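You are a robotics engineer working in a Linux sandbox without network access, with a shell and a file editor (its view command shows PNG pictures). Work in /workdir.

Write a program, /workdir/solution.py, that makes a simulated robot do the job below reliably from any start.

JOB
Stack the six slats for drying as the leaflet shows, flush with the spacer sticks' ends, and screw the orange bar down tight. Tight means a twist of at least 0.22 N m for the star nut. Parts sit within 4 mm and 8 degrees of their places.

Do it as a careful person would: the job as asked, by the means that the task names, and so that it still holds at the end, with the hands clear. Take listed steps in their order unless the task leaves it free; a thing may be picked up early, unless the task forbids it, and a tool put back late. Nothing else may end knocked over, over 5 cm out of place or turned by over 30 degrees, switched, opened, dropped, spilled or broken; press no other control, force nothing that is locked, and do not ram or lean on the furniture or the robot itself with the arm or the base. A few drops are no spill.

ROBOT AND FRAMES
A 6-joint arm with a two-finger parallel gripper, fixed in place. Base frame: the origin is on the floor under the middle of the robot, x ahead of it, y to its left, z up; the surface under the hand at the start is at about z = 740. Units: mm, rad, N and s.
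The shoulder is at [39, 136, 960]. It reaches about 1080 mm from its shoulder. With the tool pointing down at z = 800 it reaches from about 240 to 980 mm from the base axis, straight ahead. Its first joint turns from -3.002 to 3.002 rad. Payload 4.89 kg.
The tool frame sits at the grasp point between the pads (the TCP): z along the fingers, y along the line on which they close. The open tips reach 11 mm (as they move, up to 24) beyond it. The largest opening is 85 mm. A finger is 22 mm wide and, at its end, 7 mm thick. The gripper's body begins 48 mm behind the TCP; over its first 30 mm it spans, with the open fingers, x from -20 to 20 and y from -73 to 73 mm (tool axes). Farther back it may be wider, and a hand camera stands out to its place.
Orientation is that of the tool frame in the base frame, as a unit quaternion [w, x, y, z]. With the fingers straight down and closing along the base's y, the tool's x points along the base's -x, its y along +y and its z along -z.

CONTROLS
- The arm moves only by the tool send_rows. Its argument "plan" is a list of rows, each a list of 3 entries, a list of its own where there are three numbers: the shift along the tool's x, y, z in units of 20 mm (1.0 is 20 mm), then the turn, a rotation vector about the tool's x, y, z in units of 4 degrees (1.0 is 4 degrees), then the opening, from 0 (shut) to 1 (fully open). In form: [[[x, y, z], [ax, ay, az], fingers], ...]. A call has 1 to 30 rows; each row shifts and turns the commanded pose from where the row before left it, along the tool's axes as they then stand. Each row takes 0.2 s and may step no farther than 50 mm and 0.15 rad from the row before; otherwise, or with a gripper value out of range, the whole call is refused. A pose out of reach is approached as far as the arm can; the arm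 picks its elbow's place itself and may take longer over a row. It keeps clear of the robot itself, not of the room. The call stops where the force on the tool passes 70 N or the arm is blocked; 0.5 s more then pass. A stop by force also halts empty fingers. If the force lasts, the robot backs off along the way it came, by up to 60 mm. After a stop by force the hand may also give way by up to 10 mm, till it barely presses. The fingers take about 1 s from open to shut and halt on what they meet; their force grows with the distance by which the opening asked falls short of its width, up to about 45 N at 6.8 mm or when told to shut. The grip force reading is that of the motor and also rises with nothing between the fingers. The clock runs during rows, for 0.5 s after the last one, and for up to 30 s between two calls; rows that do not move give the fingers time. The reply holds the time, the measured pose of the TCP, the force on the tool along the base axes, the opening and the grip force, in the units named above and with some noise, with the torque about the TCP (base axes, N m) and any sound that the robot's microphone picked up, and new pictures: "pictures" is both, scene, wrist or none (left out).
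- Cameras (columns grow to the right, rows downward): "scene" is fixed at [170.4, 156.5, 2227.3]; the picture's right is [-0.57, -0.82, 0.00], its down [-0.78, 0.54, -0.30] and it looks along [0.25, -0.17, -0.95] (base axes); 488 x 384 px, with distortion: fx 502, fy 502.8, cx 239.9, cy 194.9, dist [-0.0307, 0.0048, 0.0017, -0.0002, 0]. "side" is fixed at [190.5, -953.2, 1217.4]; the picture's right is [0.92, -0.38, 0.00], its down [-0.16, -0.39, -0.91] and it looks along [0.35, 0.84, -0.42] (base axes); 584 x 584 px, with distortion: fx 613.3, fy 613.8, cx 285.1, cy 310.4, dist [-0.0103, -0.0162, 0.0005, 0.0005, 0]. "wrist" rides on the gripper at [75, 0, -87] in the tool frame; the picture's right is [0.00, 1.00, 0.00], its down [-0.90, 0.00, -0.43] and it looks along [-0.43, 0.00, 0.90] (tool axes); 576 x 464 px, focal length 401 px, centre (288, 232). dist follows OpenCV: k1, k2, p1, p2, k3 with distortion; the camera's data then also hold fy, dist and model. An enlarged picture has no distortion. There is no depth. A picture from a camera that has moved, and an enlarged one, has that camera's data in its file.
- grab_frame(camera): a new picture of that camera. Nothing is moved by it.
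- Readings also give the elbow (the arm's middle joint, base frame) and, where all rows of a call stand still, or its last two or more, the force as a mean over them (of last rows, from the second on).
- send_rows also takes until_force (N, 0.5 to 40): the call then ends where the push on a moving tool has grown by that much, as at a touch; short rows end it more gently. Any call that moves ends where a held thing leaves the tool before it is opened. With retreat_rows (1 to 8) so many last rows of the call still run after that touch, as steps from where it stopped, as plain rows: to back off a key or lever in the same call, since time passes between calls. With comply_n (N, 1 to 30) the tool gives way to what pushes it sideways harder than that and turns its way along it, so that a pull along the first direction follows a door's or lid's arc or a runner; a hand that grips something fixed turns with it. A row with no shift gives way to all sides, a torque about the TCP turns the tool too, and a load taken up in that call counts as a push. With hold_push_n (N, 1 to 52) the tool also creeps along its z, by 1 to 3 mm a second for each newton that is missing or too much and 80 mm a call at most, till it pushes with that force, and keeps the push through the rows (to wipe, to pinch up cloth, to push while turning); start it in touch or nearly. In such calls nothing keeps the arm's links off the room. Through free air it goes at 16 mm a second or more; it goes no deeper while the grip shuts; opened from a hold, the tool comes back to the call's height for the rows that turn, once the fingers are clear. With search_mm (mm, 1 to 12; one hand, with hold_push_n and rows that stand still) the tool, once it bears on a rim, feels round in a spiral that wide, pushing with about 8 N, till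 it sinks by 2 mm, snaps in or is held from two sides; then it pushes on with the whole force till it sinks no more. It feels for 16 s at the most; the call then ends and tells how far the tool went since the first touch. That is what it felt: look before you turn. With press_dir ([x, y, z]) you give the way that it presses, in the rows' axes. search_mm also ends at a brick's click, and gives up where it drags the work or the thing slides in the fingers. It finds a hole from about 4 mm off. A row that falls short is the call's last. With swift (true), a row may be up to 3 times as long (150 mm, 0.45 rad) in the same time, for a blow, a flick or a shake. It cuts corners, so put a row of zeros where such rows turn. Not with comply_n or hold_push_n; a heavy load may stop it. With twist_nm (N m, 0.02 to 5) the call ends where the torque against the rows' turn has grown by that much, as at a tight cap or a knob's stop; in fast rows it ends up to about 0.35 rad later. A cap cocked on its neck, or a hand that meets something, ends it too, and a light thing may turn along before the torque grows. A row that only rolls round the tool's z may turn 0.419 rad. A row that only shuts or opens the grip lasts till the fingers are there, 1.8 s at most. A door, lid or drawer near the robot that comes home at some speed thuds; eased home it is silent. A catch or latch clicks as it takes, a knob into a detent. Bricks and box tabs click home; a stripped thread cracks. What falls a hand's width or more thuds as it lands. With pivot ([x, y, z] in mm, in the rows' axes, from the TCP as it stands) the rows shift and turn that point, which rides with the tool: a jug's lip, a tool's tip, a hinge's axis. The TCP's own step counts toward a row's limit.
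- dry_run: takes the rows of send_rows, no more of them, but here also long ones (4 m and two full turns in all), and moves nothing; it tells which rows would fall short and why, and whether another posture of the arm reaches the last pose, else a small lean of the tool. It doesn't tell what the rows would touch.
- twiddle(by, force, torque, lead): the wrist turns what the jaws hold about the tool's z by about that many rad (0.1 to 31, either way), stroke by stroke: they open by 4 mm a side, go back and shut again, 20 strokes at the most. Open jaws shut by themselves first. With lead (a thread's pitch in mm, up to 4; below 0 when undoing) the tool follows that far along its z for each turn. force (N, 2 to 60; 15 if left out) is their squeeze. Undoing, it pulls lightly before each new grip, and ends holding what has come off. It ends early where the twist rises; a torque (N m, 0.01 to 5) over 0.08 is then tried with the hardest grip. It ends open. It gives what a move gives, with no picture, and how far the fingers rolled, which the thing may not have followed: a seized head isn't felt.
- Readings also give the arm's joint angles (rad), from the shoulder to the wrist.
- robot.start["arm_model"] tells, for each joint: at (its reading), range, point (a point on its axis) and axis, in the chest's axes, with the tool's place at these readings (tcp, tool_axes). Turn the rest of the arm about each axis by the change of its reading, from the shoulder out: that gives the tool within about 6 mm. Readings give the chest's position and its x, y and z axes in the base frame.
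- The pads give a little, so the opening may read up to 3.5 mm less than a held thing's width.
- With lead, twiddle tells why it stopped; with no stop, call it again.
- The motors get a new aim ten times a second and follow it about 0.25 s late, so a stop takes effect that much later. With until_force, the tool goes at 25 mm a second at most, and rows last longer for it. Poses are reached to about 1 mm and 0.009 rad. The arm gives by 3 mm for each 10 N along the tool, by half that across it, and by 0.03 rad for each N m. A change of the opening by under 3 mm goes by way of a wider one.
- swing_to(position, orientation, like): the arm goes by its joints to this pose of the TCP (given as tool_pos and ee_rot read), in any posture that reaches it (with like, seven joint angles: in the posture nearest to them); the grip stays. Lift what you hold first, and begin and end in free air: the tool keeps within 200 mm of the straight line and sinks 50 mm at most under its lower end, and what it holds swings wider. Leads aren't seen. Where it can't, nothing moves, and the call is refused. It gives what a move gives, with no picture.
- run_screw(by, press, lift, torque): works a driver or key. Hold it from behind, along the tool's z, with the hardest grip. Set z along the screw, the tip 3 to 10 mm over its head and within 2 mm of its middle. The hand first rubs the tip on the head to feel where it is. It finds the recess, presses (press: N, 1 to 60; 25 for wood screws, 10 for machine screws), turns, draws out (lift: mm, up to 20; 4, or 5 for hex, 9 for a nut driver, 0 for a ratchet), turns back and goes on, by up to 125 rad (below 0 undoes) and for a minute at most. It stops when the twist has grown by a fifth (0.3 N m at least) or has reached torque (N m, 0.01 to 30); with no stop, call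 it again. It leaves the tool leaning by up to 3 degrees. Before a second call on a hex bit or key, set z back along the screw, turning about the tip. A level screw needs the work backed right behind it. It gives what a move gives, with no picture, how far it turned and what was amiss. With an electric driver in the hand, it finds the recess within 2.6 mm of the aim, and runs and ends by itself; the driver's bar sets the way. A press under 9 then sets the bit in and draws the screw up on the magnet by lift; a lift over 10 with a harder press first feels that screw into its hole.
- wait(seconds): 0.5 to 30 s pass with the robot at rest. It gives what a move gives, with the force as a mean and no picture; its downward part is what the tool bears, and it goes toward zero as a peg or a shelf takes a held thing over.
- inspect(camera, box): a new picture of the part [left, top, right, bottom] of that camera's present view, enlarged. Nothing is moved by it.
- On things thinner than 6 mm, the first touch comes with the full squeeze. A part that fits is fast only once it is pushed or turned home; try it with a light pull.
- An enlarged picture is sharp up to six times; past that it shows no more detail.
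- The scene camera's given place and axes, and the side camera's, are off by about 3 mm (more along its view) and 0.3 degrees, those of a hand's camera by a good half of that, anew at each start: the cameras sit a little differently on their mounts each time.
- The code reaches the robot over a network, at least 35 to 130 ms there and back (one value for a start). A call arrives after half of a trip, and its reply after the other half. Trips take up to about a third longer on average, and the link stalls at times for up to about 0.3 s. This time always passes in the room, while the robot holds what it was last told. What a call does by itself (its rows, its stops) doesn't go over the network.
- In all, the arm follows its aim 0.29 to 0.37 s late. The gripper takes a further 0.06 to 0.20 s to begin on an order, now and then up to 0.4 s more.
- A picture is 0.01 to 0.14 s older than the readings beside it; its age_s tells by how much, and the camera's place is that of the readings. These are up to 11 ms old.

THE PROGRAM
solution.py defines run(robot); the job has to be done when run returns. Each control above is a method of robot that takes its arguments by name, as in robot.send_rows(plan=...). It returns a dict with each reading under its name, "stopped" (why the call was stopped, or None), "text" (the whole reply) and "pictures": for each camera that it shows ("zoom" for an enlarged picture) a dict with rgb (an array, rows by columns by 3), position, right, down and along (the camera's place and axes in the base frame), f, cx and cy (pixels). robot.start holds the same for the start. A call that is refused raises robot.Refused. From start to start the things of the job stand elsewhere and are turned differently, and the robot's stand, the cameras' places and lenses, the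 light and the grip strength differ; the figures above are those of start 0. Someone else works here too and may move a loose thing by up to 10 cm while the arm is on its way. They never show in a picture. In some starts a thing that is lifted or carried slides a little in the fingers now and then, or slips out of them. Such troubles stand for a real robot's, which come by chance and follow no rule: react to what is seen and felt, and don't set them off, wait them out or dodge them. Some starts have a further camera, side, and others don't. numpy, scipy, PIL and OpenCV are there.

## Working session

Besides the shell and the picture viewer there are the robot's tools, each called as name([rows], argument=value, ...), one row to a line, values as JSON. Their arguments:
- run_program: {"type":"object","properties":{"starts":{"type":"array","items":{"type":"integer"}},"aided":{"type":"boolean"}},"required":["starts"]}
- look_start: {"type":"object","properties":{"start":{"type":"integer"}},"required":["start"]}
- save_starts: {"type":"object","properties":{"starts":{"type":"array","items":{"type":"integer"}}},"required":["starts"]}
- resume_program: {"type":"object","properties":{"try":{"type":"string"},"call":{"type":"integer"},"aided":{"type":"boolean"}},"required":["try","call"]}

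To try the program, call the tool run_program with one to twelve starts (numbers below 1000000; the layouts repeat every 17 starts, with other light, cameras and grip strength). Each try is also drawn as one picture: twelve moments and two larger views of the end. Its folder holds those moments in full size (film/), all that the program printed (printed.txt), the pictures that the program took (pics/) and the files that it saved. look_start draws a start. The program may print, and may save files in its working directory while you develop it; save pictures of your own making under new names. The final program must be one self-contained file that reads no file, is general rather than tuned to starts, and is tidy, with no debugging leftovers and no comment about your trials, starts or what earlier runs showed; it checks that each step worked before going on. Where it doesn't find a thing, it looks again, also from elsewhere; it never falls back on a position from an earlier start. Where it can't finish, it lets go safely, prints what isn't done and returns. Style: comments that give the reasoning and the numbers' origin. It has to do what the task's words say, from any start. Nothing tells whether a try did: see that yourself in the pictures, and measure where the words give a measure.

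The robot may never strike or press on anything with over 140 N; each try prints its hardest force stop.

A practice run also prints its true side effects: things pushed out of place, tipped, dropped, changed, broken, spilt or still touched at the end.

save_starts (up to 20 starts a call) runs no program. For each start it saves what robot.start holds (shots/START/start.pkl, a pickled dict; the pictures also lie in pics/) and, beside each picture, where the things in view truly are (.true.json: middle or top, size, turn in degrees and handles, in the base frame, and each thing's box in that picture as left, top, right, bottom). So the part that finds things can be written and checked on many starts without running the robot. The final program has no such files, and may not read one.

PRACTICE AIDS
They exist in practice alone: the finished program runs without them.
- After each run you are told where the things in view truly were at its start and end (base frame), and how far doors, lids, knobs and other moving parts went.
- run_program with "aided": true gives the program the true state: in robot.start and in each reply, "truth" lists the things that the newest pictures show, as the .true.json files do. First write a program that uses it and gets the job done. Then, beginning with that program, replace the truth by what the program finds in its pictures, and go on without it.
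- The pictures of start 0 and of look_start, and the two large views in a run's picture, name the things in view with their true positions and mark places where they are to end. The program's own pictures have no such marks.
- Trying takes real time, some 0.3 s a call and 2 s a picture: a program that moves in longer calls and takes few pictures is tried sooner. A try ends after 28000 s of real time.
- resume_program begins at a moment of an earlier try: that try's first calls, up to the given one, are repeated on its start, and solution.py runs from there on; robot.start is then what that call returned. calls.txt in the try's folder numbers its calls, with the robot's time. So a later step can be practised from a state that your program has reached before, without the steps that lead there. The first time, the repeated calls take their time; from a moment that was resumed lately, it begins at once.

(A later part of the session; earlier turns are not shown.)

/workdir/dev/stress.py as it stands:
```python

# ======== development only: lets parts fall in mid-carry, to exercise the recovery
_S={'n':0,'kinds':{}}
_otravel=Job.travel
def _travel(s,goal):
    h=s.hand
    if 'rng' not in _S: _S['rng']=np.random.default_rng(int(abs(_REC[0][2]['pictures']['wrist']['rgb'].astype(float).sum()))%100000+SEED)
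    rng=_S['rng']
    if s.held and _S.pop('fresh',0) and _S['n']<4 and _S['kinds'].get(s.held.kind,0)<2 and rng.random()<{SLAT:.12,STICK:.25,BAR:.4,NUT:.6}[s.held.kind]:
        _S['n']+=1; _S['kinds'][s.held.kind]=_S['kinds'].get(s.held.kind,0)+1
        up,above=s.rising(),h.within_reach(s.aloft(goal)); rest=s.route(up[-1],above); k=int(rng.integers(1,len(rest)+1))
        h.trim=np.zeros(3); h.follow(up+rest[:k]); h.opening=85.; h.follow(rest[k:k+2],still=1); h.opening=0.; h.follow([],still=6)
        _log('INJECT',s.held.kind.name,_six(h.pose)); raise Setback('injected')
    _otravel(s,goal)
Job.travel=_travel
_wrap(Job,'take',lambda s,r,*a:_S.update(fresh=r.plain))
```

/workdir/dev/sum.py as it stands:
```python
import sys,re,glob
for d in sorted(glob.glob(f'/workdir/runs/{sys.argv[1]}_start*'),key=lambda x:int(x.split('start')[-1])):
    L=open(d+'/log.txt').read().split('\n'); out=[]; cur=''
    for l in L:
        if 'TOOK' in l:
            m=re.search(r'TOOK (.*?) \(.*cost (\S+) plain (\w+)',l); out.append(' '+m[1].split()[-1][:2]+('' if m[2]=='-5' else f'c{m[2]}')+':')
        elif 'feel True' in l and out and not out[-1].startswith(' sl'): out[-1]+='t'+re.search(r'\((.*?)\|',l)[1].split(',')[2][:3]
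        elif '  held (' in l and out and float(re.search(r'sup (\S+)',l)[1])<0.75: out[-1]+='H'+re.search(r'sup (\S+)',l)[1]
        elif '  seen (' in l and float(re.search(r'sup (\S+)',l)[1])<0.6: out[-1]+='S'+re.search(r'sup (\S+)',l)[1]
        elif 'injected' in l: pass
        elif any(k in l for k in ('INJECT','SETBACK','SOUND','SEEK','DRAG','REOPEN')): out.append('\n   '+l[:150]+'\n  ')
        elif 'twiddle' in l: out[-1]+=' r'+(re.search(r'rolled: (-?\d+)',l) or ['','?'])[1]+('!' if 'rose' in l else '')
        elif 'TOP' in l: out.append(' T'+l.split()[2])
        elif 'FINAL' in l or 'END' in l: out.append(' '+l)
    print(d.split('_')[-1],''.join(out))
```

```bash
cd /workdir; python3 dev/sum.py 018 | grep -v '^ *$' | cut -c1-165
```

```text
start7 
   [93] SETBACK in take the fingers met something at the slat call 33 (-403.5,-29.2,773.6|[ 116.9 -136.8   -0. ])
   sl: sl: st: st:
   [335] INJECT spacer stick (203.2,69.9,911.1|[-40.3 175.4   0.2])
   st:t863t779 sl: sl: st:
   [616] INJECT spacer stick (-56.3,42.3,910.5|[-135.1  118.8    0.1])
   [729] SEEK spacer stick True (3.7,44.4,807.9|[  0.4   0.7 110.5]) 0.85 truth-est [ 0.  -0.2  0.1] yaw -0.3 tilt 0 call 315
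   st:t739 st:t839t808 st:t809t809 sl: sl: ba:
   [1104] INJECT press bar (-17.5,-36.5,909.6|[   0.6 -180.    -0.2])
   [1216] SEEK press bar True (-12.5,-84.8,793.3|[54.8  0.1 -0.1]) 0.92 truth-est [0.4 0.2 0.2] yaw 0.2 tilt 55 call 521
   ba:
   [1271] INJECT press bar (-97.0,-125.5,936.2|[  39.2 -156.5  -52.7])
   [1384] SEEK press bar True (-84.9,-81.2,796.2|[  51.4    3.3 -164.8]) 0.93 truth-est [ 0.5 -0.3 -0.1] yaw 0.4 tilt 35 call 566
   [1437] SEEK star nut True (-122.0,-185.4,756.6|[64.4 75.  76.1]) 0.81 truth-est [ 1.  -0.  -0.7] yaw 0.5 tilt 90 call 575
   nuc95:t742
   [1577] SETBACK in drag the arm fell short of its aim call 617 (-106.7,-103.8,830.5|[118.5 135.4   0.2])
   [1652] SETBACK in drag the arm fell short of its aim call 646 (-120.9,-103.7,825.4|[-118.2 -135.4   -0. ])
   [1725] SETBACK in drag the arm fell short of its aim call 674 (-83.5,-80.5,841.7|[118.1 135.6   0.3])
   [1802] SETBACK in drag the arm fell short of its aim call 703 (-119.3,-102.7,823.7|[118.8 135.1  -0.2])
   [1878] SETBACK in drag the arm fell short of its aim call 732 (-116.5,-100.7,825.3|[-118.2 -135.4    0.1])
   [1879] END [1879] FINAL n 13 xy,z,yaw [211.9 109.    8.1]
start8 
   [91] SETBACK in take the fingers met something at the slat call 32 (-290.6,-62.7,773.6|[ 121.2 -132.8    0.1])
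   sl: sl: st: st:
   [343] INJECT spacer stick (99.2,44.2,909.1|[-110.1  142.2    0.3])
   st:t779 sl: sl:
   [592] SETBACK in advance the fingers have no room at the spacer stick call 266 (-49.8,0.0,932.8|[  0.5 179.8   0.3])
   [712] SEEK spacer stick True (77.0,130.4,754.4|[ 78.2 -49.1 -46.2]) 0.73 truth-est [-0.1  0.1 -0.5] yaw -0.2 tilt 89 call 299
   stc122:t747 st:t808 st:t808 sl: sl: ba:t839t837t836 T0.0 T0.0 nuc36:t739 nu:t856 r17 r15 r4! nuc49:t740 nu:t856 r18 r15 r4! r0! T0.2 r0! T-0.5 [1674] END [1674] F
start9  sl: sl:
   [180] REOPEN slat 764.0 (5.5,40.2,764.0|[-0.   0.   0.2])
   [207] SETBACK in take the slat is not where it was call 90 (6.2,71.5,938.8|[126.9 127.3  -0.1])
   [319] SEEK slat True (0.3,40.4,764.0|[0.4 0.  0.2]) 0.99 truth-est [-0.2  0.1 -0.5] yaw 0.0 tilt 0 call 123
   st:
   [367] INJECT spacer stick (-85.6,28.7,910.7|[ 126.9 -127.7   -0.3])
   st:t839t839t837t836t793t793t793t793t793t793t863t839t793t793t793t793t793t793t793t793t793t793t793t793
   [757] SETBACK in place the spacer stick does not go into its place call 293 (-85.6,30.2,822.7|[ 126.8 -126.9    0.1])
  t768 st:t839
   [953] SETBACK in take the fingers met something at the spacer stick call 357 (-77.5,113.5,776.2|[178.5 -21.9   0. ])
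   [1053] SETBACK in take the fingers met something at the spacer stick call 388 (-76.4,114.7,771.8|[178.5 -21.8   0.3])
   [1151] SETBACK in take the fingers met something at the spacer stick call 418 (-49.3,108.2,777.4|[-178.5   21.8    0.3])
   [1244] SETBACK in take the fingers met something at the spacer stick call 448 (-49.3,106.9,777.3|[ 22.2 178.6  -0.3])
   [1338] SETBACK in take the fingers met something at the spacer stick call 479 (-77.8,115.2,771.7|[178.5 -22.2   0.1])
   [1430] SETBACK in take the fingers met something at the spacer stick call 508 (-76.2,113.6,771.7|[ 22.  178.7   0. ])
   [1523] SETBACK in take the fingers met something at the spacer stick call 539 (-93.6,117.7,772.1|[-176.3   21.7   18.2])
   [1525] END [1525] FINAL n 13 xy,z,yaw [166.6 109.   72.2]
start12  sl:
   [102] INJECT slat (285.2,43.8,909.8|[  76.8 -162.8   -0. ])
   [212] SEEK slat True (349.3,41.6,749.3|[ 4.4  7.2 69.8]) 0.84 truth-est [ 0.  -0.4  0.3] yaw -0.1 tilt 8 call 73
   sl: sl: st: st:t779 sl: sl:
   [588] INJECT slat (-72.2,-58.9,910.6|[-45.9 174.    0.2])
   [697] SEEK slat True (-78.5,-119.0,763.8|[15.4 -4.6 33.5]) 0.81 truth-est [ 0.5  0.7 -0. ] yaw 0.4 tilt 164 call 277
   sl:
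   [814] REOPEN slat 793.0 (0.0,45.8,793.0|[ 0.   0.  -2.9])
   sl:H0.72 sl: st:t839t808 stc43:t740 st:t808 sl: slc2: ba:t839t837t837 T-0.1 T0.2 nu:
   [1312] INJECT star nut (-58.9,-23.6,909.9|[-86.2 157.6   0. ])
   [1423] SEEK star nut True (-24.1,-150.4,763.6|[  55.6 -170.9   -2.7]) 0.83 truth-est [ 0.1  0.2 -1.6] yaw 0.0 tilt 180 call 609
   nuc167:t756
   [1610] SEEK star nut True (-21.1,-149.8,757.9|[ 69.3 -72.  -68.8]) 0.67 truth-est [-0.6 -0.4 -1.6] yaw 0.4 tilt 90 call 667
   nuc77:t740 nu:
   [1740] INJECT star nut (-83.4,0.4,909.7|[  90.1 -155.8    0.4])
   [1850] SEEK star nut True (-90.9,-25.7,848.8|[ 1.3  0.4 60.8]) 0.83 truth-est [ 0.6 -0.3  0.2] yaw -0.7 tilt 0 call 750
   nu:t740 nu:t856 r17 r15 r4! nu:H0.70t856 r18 r15 r4! r0! T-0.1 r0! T-0.5 [2441] END [2441] FINAL n 13 xy,z,yaw [1.9 1.  1. ]
start13  sl:
   [140] SETBACK in take the fingers met something at the slat call 60 (-390.4,-108.2,773.3|[ 121.4 -132.6   -0.7])
   sl: st: st:t779 sl:
   [390] INJECT slat (34.6,14.5,910.6|[  21.3 -178.7    0.2])
   [499] SEEK slat True (30.0,-3.4,789.4|[   6.    -1.3 -144.6]) 0.88 truth-est [-0.4 -0.2 -0.8] yaw -0.3 tilt 5 call 214
   sl:
   [562] INJECT slat (300.3,59.8,911.1|[  0.1 179.9   0.1])
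   [626] REOPEN spacer stick 779.0 (-85.5,0.3,779.0|[-0.  0. 80.])
   stc56:t740 st:
   [746] SETBACK in place stopped in row 12: the held thing left the tool call 310 (-181.1,95.9,910.8|[179.6 -11.   -0.3])
   st:
   [829] INJECT spacer stick (20.5,85.3,910.3|[  94.  -153.3   -0.1])
   st: sl: sl:
   [1020] SETBACK in place stopped in row 8: the held thing left the tool call 443 (296.1,-124.7,870.0|[-127.2  127.    -0. ])
   sl:
   [1110] SETBACK in place stopped in row 11: the held thing left the tool call 485 (-337.5,-56.9,909.5|[-103.5  147.1    0.6])
   sl: st:t808 st:t807 sl:
   [1344] SETBACK in place stopped in row 12: the held thing left the tool call 605 (233.4,-89.3,909.9|[-103.2  147.3   -0.7])
   sl: sl: ba:t837t837 T0.2 T-0.1 nu:H0.73t856 r17 r15 r3! nu:H0.68t863 r18 r15 r4! r0! T-0.0 r0! T-0.3 [2085] END [2085] FINAL n 13 xy,z,yaw [1.5 1.  3.9]
start19  sl: sl: st:
   [218] INJECT spacer stick (-95.9,35.6,911.0|[ 119.1 -134.8    0.3])
   st: st:t779 sl: sl:
   [480] INJECT slat (1.6,-40.7,909.1|[-180.    -0.     0.2])
   [591] SEEK slat True (64.1,-38.3,792.8|[   9.7   -0.5 -177.9]) 0.74 truth-est [-0.8  0.2 -1.3] yaw -0.0 tilt 6 call 242
   [646] SEEK star nut False call 251
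   sl: sl: stc-3:t807 st:t839t807 sl: sl: ba:t837t837 T0.3 T0.2 nuc49:t739 nu:
   [1176] INJECT star nut (-43.0,19.7,910.5|[-165.7   69.8    0.1])
   [1287] SEEK star nut True (-16.4,29.5,838.5|[  -0.9  -14.4 -154.8]) 0.85 truth-est [-0.5  0.6 -0.4] yaw 0.4 tilt 9 call 527
   nu:
   [1326] INJECT star nut (-31.5,-148.3,908.5|[133.8 120.4   0. ])
   nu:H0.69t856 r18 r15 r4! nuc60:t740 nu:H0.71t856 r18 r15 r3! r0! T-0.3 r0! T-0.4 [1952] END [1952] FINAL n 13 xy,z,yaw [1.6 1.  0.9]
```

```bash
cd /workdir; ls; ls runs | tail -30; wc -l src/*.py; cat dev/build.sh
```

```text
__pycache__
dev
pics
runs
shots
solution.py
src
start0
013_start3
013_start6
013_start7
014_start1
014_start10
014_start15
014_start4
014_start5
014_start7
015_start15
016_start0
016_start11
016_start15
016_start3
016_start6
016_start9
017_start19
017_start22
017_start25
017_start27
017_start29
017_start30
017_start31
017_start33
018_start12
018_start13
018_start19
018_start7
018_start8
018_start9
  259 src/a_geom.py
  513 src/b_vision.py
  191 src/c_arm.py
  889 src/d_job.py
 1852 total
cd /workdir
if [ "$1" = final ]; then cat src/*.py > solution.py
elif [ "$1" = stress ]; then (cat src/*.py dev/tail.py; echo "SEED=$2"; cat dev/stress.py) > solution.py
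else cat src/*.py dev/tail.py > solution.py; fi
python3 -m py_compile solution.py; python3 -m pyflakes solution.py 2>/dev/null; wc -l solution.py
```

```bash
cd /workdir; cat src/a_geom.py src/c_arm.py
```

```text
"""Stack six slats on the drying jig with spacer sticks, and clamp them under the press bar.

The leaflet's order is kept: two slats, two sticks, two slats, two sticks, two slats, the bar, the
two star nuts. Every step is look, grasp, look at the part in the hand, set down by touch, look
again. A part that was moved, has slid or has fallen is found anew and the step is repeated.

All planning is done in the bench frame, which is taken from the bolted-down jig: the origin is
midway between its rods, x runs along the rods' line away from its end wall, y away from the
robot, and z is the robot's own. A pose is a 4 x 4 matrix. Units: mm, rad, N and N m.
"""
import contextlib
import functools
import itertools

import cv2
import numpy as np
from scipy.spatial.transform import Rotation

# Heights, from the task's bench height and the jig's and parts' measured sizes.
BENCH = 740.0
BEARER_TOP = BENCH + 24.0
END_WALL_TOP = BENCH + 90.0
SHANK_TOP = BENCH + 100.0        # where a rod's thread ends on its thicker shank
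ROD_TOP = BENCH + 123.0
ROD_X = 85.0                    # the rods stand 170 mm apart, like the bar's holes
COURSE = 29.0                   # a slat of 15 mm and a stick of 14 mm
SLAT_Y = 40.0                   # flush: half a stick (65) less half a slat (25)
CARRY_Z = ROD_TOP + 47.0        # the TCP is up to 32 mm over a held part's foot: 15 mm to spare

# The stretch of bench that is searched for parts; farther right lies the next job's cardboard.
BENCH_X = (-600.0, 680.0)
BENCH_Y = (-275.0, 470.0)


# ---------------------------------------------------------------------------------- geometry

def shift(x=0.0, y=0.0, z=0.0):
    pose = np.eye(4)
    pose[:3, 3] = x, y, z
    return pose


def turn(x=0.0, y=0.0, z=0.0):
    pose = np.eye(4)
    pose[:3, :3] = Rotation.from_rotvec([x, y, z]).as_matrix()
    return pose


def flat(x, y, z, yaw=0.0):
    return shift(x, y, z) @ turn(z=yaw)


def twist(six):
    """The pose that shifts by the first three numbers and turns by the last three."""
    return shift(*six[:3]) @ turn(*six[3:])


def inverse(pose):
    result = np.eye(4)
    result[:3, :3] = pose[:3, :3].T
    result[:3, 3] = -pose[:3, :3].T @ pose[:3, 3]
    return result


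def apply(pose, points):
    return np.asarray(points, float) @ pose[:3, :3].T + pose[:3, 3]


def rotvec(pose):
    return Rotation.from_matrix(pose[:3, :3]).as_rotvec()


def heading(pose):
    return np.arctan2(pose[1, 0], pose[0, 0])


def lean(tool):
    """The angle between the fingers and straight down."""
    return np.arccos(np.clip(-tool[2, 2], -1, 1))


def wrap(angle, period=2 * np.pi):
    return (angle + period / 2) % period - period / 2


def at_height(pose, z):
    return shift(z=z - pose[2, 3]) @ pose


def apart(a, b):
    """The level distance between two poses."""
    return np.linalg.norm(a[:2, 3] - b[:2, 3])


def ramp(values, zero, one):
    return np.clip((values - zero) / (one - zero), 0.0, 1.0)


# Fingers down, with the hand camera behind them and looking along the frame's +x.
DOWN = turn(y=np.pi)


class Box:
    """A solid block, used both as an obstacle and as something that hides the view."""

    def __init__(self, xs, ys, zs, pose=np.eye(4)):
        limits = np.sort(np.array([xs, ys, zs], float))
        self.half = (limits[:, 1] - limits[:, 0]) / 2
        self.pose = pose @ shift(*limits.mean(axis=1))
        extent = np.abs(self.pose[:3, :3]) @ self.half
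        self.low, self.high = self.pose[:3, 3] - extent, self.pose[:3, 3] + extent

    def at(self, pose):
        return Box(*np.outer(self.half, [-1, 1]), pose @ self.pose)

    def distance(self, points):
        over = np.abs(apply(inverse(self.pose), points)) - self.half
        return np.linalg.norm(np.maximum(over, 0), axis=-1) + np.minimum(over.max(axis=-1), 0)

    def entry(self, eye, rays):
        """At what multiple of its length each ray from the eye enters the block, if at all."""
        start, rays = apply(inverse(self.pose), eye), rays @ self.pose[:3, :3] + 1e-9
        a, b = (-self.half - start) / rays, (self.half - start) / rays
        enter, leave = np.minimum(a, b).max(axis=-1), np.maximum(a, b).min(axis=-1)
        return np.where((enter < leave) & (leave > 0), enter, np.inf)

    def hides(self, eye, points):
        """Whether the lines of sight enter the block before their last 2 mm."""
        return self.entry(eye, points - eye) < 1 - 2 / np.linalg.norm(points - eye, axis=-1)

    def surface(self, spacing):
        axes = [np.linspace(-h, h, int(np.ceil(2 * h / spacing)) + 1) for h in self.half]
        grid = np.stack(np.meshgrid(*axes), axis=-1).reshape(-1, 3)
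        return apply(self.pose, grid[(np.abs(grid) > self.half - 1e-6).any(axis=1)])


def clearance(points, obstacles):
    """The least distance from points to obstacles, as far as it is under 40 mm."""
    low, high = points.min(axis=0) - 40, points.max(axis=0) + 40
    return min([40.0] + [box.distance(points).min() for box in obstacles
                         if (box.low < high).all() and (box.high > low).all()])


def rectangle(x0, x1, y0, y1):
    return np.array([[x0, y0], [x1, y0], [x1, y1], [x0, y1]], float)


def circle(x, y, radius, count=20):
    angle = np.arange(count) * 2 * np.pi / count
    return np.column_stack([x + radius * np.cos(angle), y + radius * np.sin(angle)])


def rim(outline, z, facing, spacing=4.0):
    """Samples of a prism's upper (facing 1) or lower (-1) rim; the outline runs anticlockwise.

    A sample holds the point, the edge's direction and the normals of its two faces.
    """
    samples = []
    for a, b in zip(outline, np.roll(outline, -1, axis=0)):
        length = np.linalg.norm(b - a)
        dx, dy = (b - a) / length
        count = max(1, int(length / spacing))
        for k in (np.arange(count) + 0.5) / count:
            samples.append([[*(a + k * (b - a)), z], [dx, dy, 0], [0, 0, facing], [dy, -dx, 0]])
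    return np.array(samples, float)


def corners(outline, z0, z1):
    """Samples of a prism's upright edges, where its outline turns outward by a right angle."""
    samples = []
    for a, b, c in zip(np.roll(outline, 1, axis=0), outline, np.roll(outline, -1, axis=0)):
        (ux, uy), (vx, vy) = (way / np.linalg.norm(way) for way in (b - a, c - b))
        if ux * vy - uy * vx > 0.9:
            samples += [[[*b, z], [0, 0, 1], [uy, -ux, 0], [vy, -vx, 0]]
                        for z in np.arange(z0 + 2.5, z1 - 1, 3.0)]
    return np.array(samples, float).reshape(-1, 4, 3)


def prism(outline, z0, z1):
    return np.concatenate([rim(outline, z1, 1, 3.0), rim(outline, z0, -1, 3.0),
                           corners(outline, z0, z1)])


class Kind:
    """A kind of loose part. Its frame is in the middle of its foot, with x along its length.

    Its body has the outline from the height neck upward; one without a neck is alike both ways up.
    """

    def __init__(self, name, outline, height, grip, blocks, holes=(), bore=0.0, neck=0.0, ways=2):
        self.name, self.outline, self.height, self.grip = name, outline, height, grip
        self.period = 2 * np.pi / ways
        self.ways = [turn(z=k * self.period) for k in range(ways)]
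        flipped = [] if neck else [way @ shift(z=height) @ turn(x=np.pi) for way in self.ways]
        self.symmetries = self.ways + flipped
        self.radius = np.linalg.norm(outline, axis=1).max()
        self.boxes = [Box(xs, ys, (0, height)) for xs, ys in blocks]
        self.points = np.concatenate([box.surface(12.0) for box in self.boxes])
        self.edges = prism(outline, neck, height)
        self.holes = np.concatenate([np.zeros((0, 4, 3))] + [
            rim(circle(x, 0, bore / 2)[::-1], height, 1) for x in holes])


def star_outline():
    """Six lobes, 38 mm over the tips and 33 mm over two pairs of them."""
    angle = np.arange(72) * np.pi / 36
    radius = 16.2 + 3.25 * (0.5 + 0.5 * np.cos(6 * angle)) ** 1.3
    return np.column_stack([radius * np.cos(angle), radius * np.sin(angle)])


BAR_HALF = np.array([[72, -65], [98, -65], [98, 65], [72, 65], [72, 14], [-72, 14]], float)
# The wooden parts' edges are eased, so their outlines show 0.2 mm inside their faces.
SLAT = Kind("slat", rectangle(-119.8, 119.8, -24.8, 24.8), 15.0, 50.0, [((-120, 120), (-25, 25))])
STICK = Kind("spacer stick", rectangle(-65, 65, -10.8, 10.8), 14.0, 22.0, [((-65, 65), (-11, 11))],
             holes=[0], bore=9.5)
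BAR = Kind("press bar", np.concatenate([BAR_HALF, -BAR_HALF]), 12.0, 28.0,
           [((-72, 72), (-14, 14)), ((72, 98), (-65, 65)), ((-98, -72), (-65, 65))],
           holes=[-ROD_X, ROD_X], bore=9.5)
NUT = Kind("star nut", star_outline(), 22.0, 33.0, [((-17.5, 17.5), (-16.5, 16.5))],
           holes=[0], bore=8.3, neck=10.0, ways=6)
KINDS = (SLAT, BAR, STICK, NUT)
# The nut stands on a brass collar, 22 mm across. The knob hides it from steeper than 30 degrees.
COLLAR = rim(circle(0, 0, 11.0), 0.0, -1)
COLLAR[:, 3] = 0.87 * COLLAR[:, 3] + 0.5 * COLLAR[:, 2]

BENCH_TOP = Box((-900, 900), (-900, 900), (0, BENCH))
PLATE = Box((-135, 135), (-78, 78), (BENCH, BENCH + 5))
END_WALL = Box((-127, -123), (-65.5, 65.5), (BENCH, END_WALL_TOP))
BEARERS = [Box((x - 11, x + 11), (-65, 65), (BENCH, BEARER_TOP)) for x in (-ROD_X, ROD_X)]
RODS = [Box((x - 4, x + 4), (-4, 4), (BENCH, ROD_TOP)) for x in (-ROD_X, ROD_X)]
JIG_SOLIDS = [END_WALL] + BEARERS + RODS
PLATE_EDGES = rim(rectangle(-135, 135, -78, 78), BENCH + 5, 1)
JIG_EDGES = np.concatenate(
    [PLATE_EDGES, rim(rectangle(-127, -123, -65.5, 65.5), END_WALL_TOP, 1)]
    + [rim(rectangle(x - 11, x + 11, -65, 65), BEARER_TOP, 1) for x in (-ROD_X, ROD_X)])


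def tip_reach(width):
    """How far the fingertips stand beyond the TCP; they swing forward as they close."""
    return np.interp(width, [0, 22, 33, 40, 50, 62, 85], [24.2, 24.3, 23.6, 22.7, 21.2, 18.5, 11.1])


def finger_boxes(width):
    """Pad, its back, knuckle and links of both fingers, in the tool frame."""
    h, tip = width / 2, tip_reach(width)
    outer = np.interp(width, [30, 60, 85], [65, 68, 73.5])
    boxes = []
    for s in (-1, 1):
        boxes += [Box((-11, 11), (s * h, s * (h + 7)), (tip - 38, tip)),
                  Box((-8, 8), (s * (h + 7), s * (h + 13)), (tip - 40, tip - 5)),
                  Box((-19.5, 19.5), (s * (h - 1), s * (h + 15)), (-50, tip - 38)),
                  Box((-14, 14), (s * (h + 15), s * (h + 31)), (-50, tip - 40)),
                  Box((-20, 20), (0, s * outer), (-92, -48))]
    return boxes


# The gripper's round body, the block on its back, and the camera with its bracket.
HAND_BODY = [Box((-38, 38), (-38, 38), (-200, -78)), Box((-56, -38), (-15, 15), (-130, -78)),
             Box((38, 105), (-18, 18), (-130, -77))]


# --------------------------------------------------------------------------------------- arm

# The arm's build, as robot.start["arm_model"] gives it.
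SHOULDER = np.array([60.0, 0.0, 960.0])     # on the first joint's axis
SIDE_STEP = 134.0               # the hand works this far to the left of that axis
WRIST_LINK = 100.0
HAND_LENGTH = 242.0             # from the wrist's centre to the TCP
LONGEST_SPAN = 805.0            # upper arm and forearm are 817 mm; the elbow stays a little bent
SHORTEST_SPAN = 230.0           # nearer, the hand would come close to the upper arm
RIGHTMOST = -1.88               # of the first joint: from -1.93 on, the arm meets the robot's body
LAST_JOINT_RANGE = 2.95         # its stops are at 3.05
WRIST_RADIUS = 60.0


class Setback(Exception):
    """A step did not work out, and may be tried again after a new look."""


class OutOfReach(Setback):
    """The arm has stopped short of its aim without having met anything."""


def posture(tool):
    """For a tool pose in the base frame: the first and the last joint's angles, the span from
    shoulder to forearm's end, and the places of the three wrist joints."""
    wrist = tool[:3, 3] - HAND_LENGTH * tool[:3, 2]
    dx, dy, _ = wrist - SHOULDER
    first = np.arctan2(dy, dx) - np.arcsin(min(1.0, SIDE_STEP / np.hypot(dx, dy)))
    left = np.array([-np.sin(first), np.cos(first), 0.0])
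    link = np.cross(tool[:3, 2], left)
    link /= np.linalg.norm(link)
    last = np.arctan2(tool[:3, 0] @ np.cross(link, tool[:3, 2]), -tool[:3, 0] @ link)
    inner = wrist - WRIST_LINK * link
    forearm = inner - SIDE_STEP * left
    return first, last, np.linalg.norm(forearm - SHOULDER), np.array([wrist, inner, forearm])


@functools.lru_cache(maxsize=None)
def hand_points(width):
    return np.concatenate([box.surface(6.0) for box in finger_boxes(width)]
                          + [box.surface(12.0) for box in HAND_BODY])


def between(a, b, share, spin=0.0):
    """The pose that share of the way from a to b, turning by about spin round the vertical."""
    rest = rotvec(inverse(turn(z=spin) @ a) @ b)
    pose = turn(z=share * spin) @ a @ turn(*(share * rest))
    pose[:3, 3] = a[:3, 3] + share * (b[:3, 3] - a[:3, 3])
    return pose


class Hand:
    """Moves the tool to poses in the bench frame, and takes pictures with its camera.

    Rows are steps from the robot's last aim, which it does not report; so the aim is kept here.
    The trim is what must be added to a pose, in the place being worked at, to really get there.
    """

    def __init__(self, robot):
        self.robot = robot
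        self.frame, self.mount, self.grey = np.eye(4), np.eye(4), 0.0
        self.opening = 85.0
        self.read(robot.start)
        self.aim, self.trim = self.pose, np.zeros(3)

    def pose_in(self, reply):
        w, x, y, z = reply["ee_rot"]
        pose = shift(*reply["tool_pos"])
        pose[:3, :3] = Rotation.from_quat([x, y, z, w]).as_matrix()
        return inverse(self.frame) @ pose

    def read(self, reply):
        self.reply, self.pose, self.width = reply, self.pose_in(reply), reply["width"]
        self.force = self.frame[:3, :3].T @ (reply.get("mean force") or reply["wrist_force"])

    def use_frame(self, frame):
        self.aim = inverse(frame) @ self.frame @ self.aim
        self.frame = frame
        self.read(self.reply)

    def view(self, reply):
        fingers = [box.at(self.pose_in(reply)) for box in finger_boxes(reply["width"])]
        return View(reply["pictures"]["wrist"], self.frame, self.mount, self.grey, fingers)

    def reaches(self, pose, spare=0.0):
        first, last, span, _ = posture(self.frame @ pose)
        return (SHORTEST_SPAN + spare < span <= LONGEST_SPAN - spare
                and first >= RIGHTMOST and abs(last) < LAST_JOINT_RANGE)

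    def within_reach(self, pose):
        """The pose, drawn to the left and in toward the robot as far as need be."""
        inward = (apply(inverse(self.frame), SHOULDER) - pose[:3, 3]) * [1, 1, 0]
        inward *= 3 / np.linalg.norm(inward)
        while posture(self.frame @ pose)[0] < RIGHTMOST:
            pose = shift(*np.cross(inward, [0, 0, 1])) @ pose
        while posture(self.frame @ pose)[2] > LONGEST_SPAN:
            pose = shift(*inward) @ pose
        return pose

    def room(self, pose, width, obstacles):
        """The clearance of the hand and the wrist."""
        joints = apply(inverse(self.frame), posture(self.frame @ pose)[3])
        return min([clearance(apply(pose, hand_points(round(width))), obstacles)]
                   + [box.distance(joints).min() - WRIST_RADIUS for box in obstacles
                      if box.high[2] > CARRY_Z])

    def line(self, start, goal, step):
        """Poses at most step mm and 0.13 rad apart. The turn goes the way round that keeps the
        last joint between its stops, which is not always the shorter one."""
        (first0, last0, *_), (first1, last1, *_) = (posture(self.frame @ p) for p in (start, goal))
        spin = (first1 - first0) - (last1 - last0)
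        rest = np.linalg.norm(rotvec(inverse(turn(z=spin) @ start) @ goal))
        count = int(max(np.linalg.norm(goal[:3, 3] - start[:3, 3]) / step,
                        (abs(spin) + rest) / 0.13)) + 1
        return [between(start, goal, (k + 1) / count, spin) for k in range(count)]

    def follow(self, poses, still=0, picture=False, **options):
        """Runs through the poses and rests for some rows. Returns whether it felt a touch."""
        rows, previous = [], self.aim
        for pose in [*poses, *[poses[-1] if poses else self.aim] * still]:
            step = inverse(previous) @ pose
            rows.append(([(step[:3, 3] / 20).round(6).tolist(),
                          (rotvec(step) / np.radians(4)).round(6).tolist(),
                          float(self.opening / 85)], pose))
            previous = pose
        while rows:
            call, rows = rows[:30], rows[30:]
            shown = {"pictures": "wrist"} if picture and not rows else {}
            self.read(self.robot.send_rows(plan=[row for row, _ in call], **options, **shown))
            start, self.aim, stopped = self.aim, call[-1][1], self.reply["stopped"]
            way = self.aim[:3, 3] - start[:3, 3]
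            if stopped and "as was asked" in stopped:
                # After a touch the aim stays on the rows' line, level with the tool.
                share = (self.pose[:3, 3] + self.trim - start[:3, 3]) @ way / (way @ way + 1e-9)
                self.aim = shift(*(share * way)) @ start
                return True
            error = inverse(self.aim) @ self.pose
            if (stopped or np.linalg.norm(error[:3, 3]) > 10 + 0.02 * np.linalg.norm(way)
                    or np.linalg.norm(rotvec(error)) > 0.06):
                self.rest()
                if stopped:
                    raise Setback(stopped.split(";")[0])
                raise OutOfReach("the arm fell short of its aim")
        return False

    def rest(self, **options):
        """Lets the arm come to rest, and takes its pose there for the robot's aim."""
        row = [[0, 0, 0], [0, 0, 0], float(self.opening / 85)]
        self.read(self.robot.send_rows(plan=[row] * 3, **options))
        self.aim, self.trim = self.pose, np.zeros(3)

    def shed_drift(self):
        """Each touch leaves the robot's aim a little off the one kept here. In free air, what
        exceeds the arm's own error (1 mm, 0.009 rad) is put down to that."""
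        error = inverse(self.aim) @ self.pose
        six, own = np.r_[error[:3, 3], rotvec(error)], np.repeat([1.0, 0.007], 3)
        self.aim = self.aim @ twist(six - np.clip(six, -own, own))

    def move(self, goal, step=40.0, **options):
        return self.follow(self.line(self.aim, shift(*self.trim) @ goal, step), **options)

    def feel(self, goal, step=1.0, force=3.0, **options):
        """Moves until a touch. The arm stops 0.3 s late and is as stiff as 3.3 N a mm, so rows of
        1 mm add about 5 N to the force asked for."""
        return self.move(goal, step, until_force=force, **options)

    def settle(self, goal, within=0.4, point=(0, 0, 0)):
        """Brings a point of the tool to its place more closely than one move does. The joints
        overshoot when they reverse, so only half of the error is taken out at a time."""
        for _ in range(4):
            self.move(goal, 10.0)
            error = apply(goal, point) - apply(self.pose, point)
            if np.linalg.norm(error[:2]) < within and abs(error[2]) < 2 * within:
                break
            self.trim = np.clip(self.trim + 0.55 * error, -5, 5)

    def grip(self, opening):
        self.opening = min(opening, 85.0)
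        self.follow([], still=3)

    def look(self):
        """A picture at rest; the first row lets the arm, which lags, catch up."""
        self.follow([], still=1, picture=True)
        return self.view(self.reply)

    def twiddle(self, **options):
        self.read(self.robot.twiddle(**options))
        self.aim, self.trim, self.opening = self.pose, np.zeros(3), self.width
        return self.reply["text"]
```

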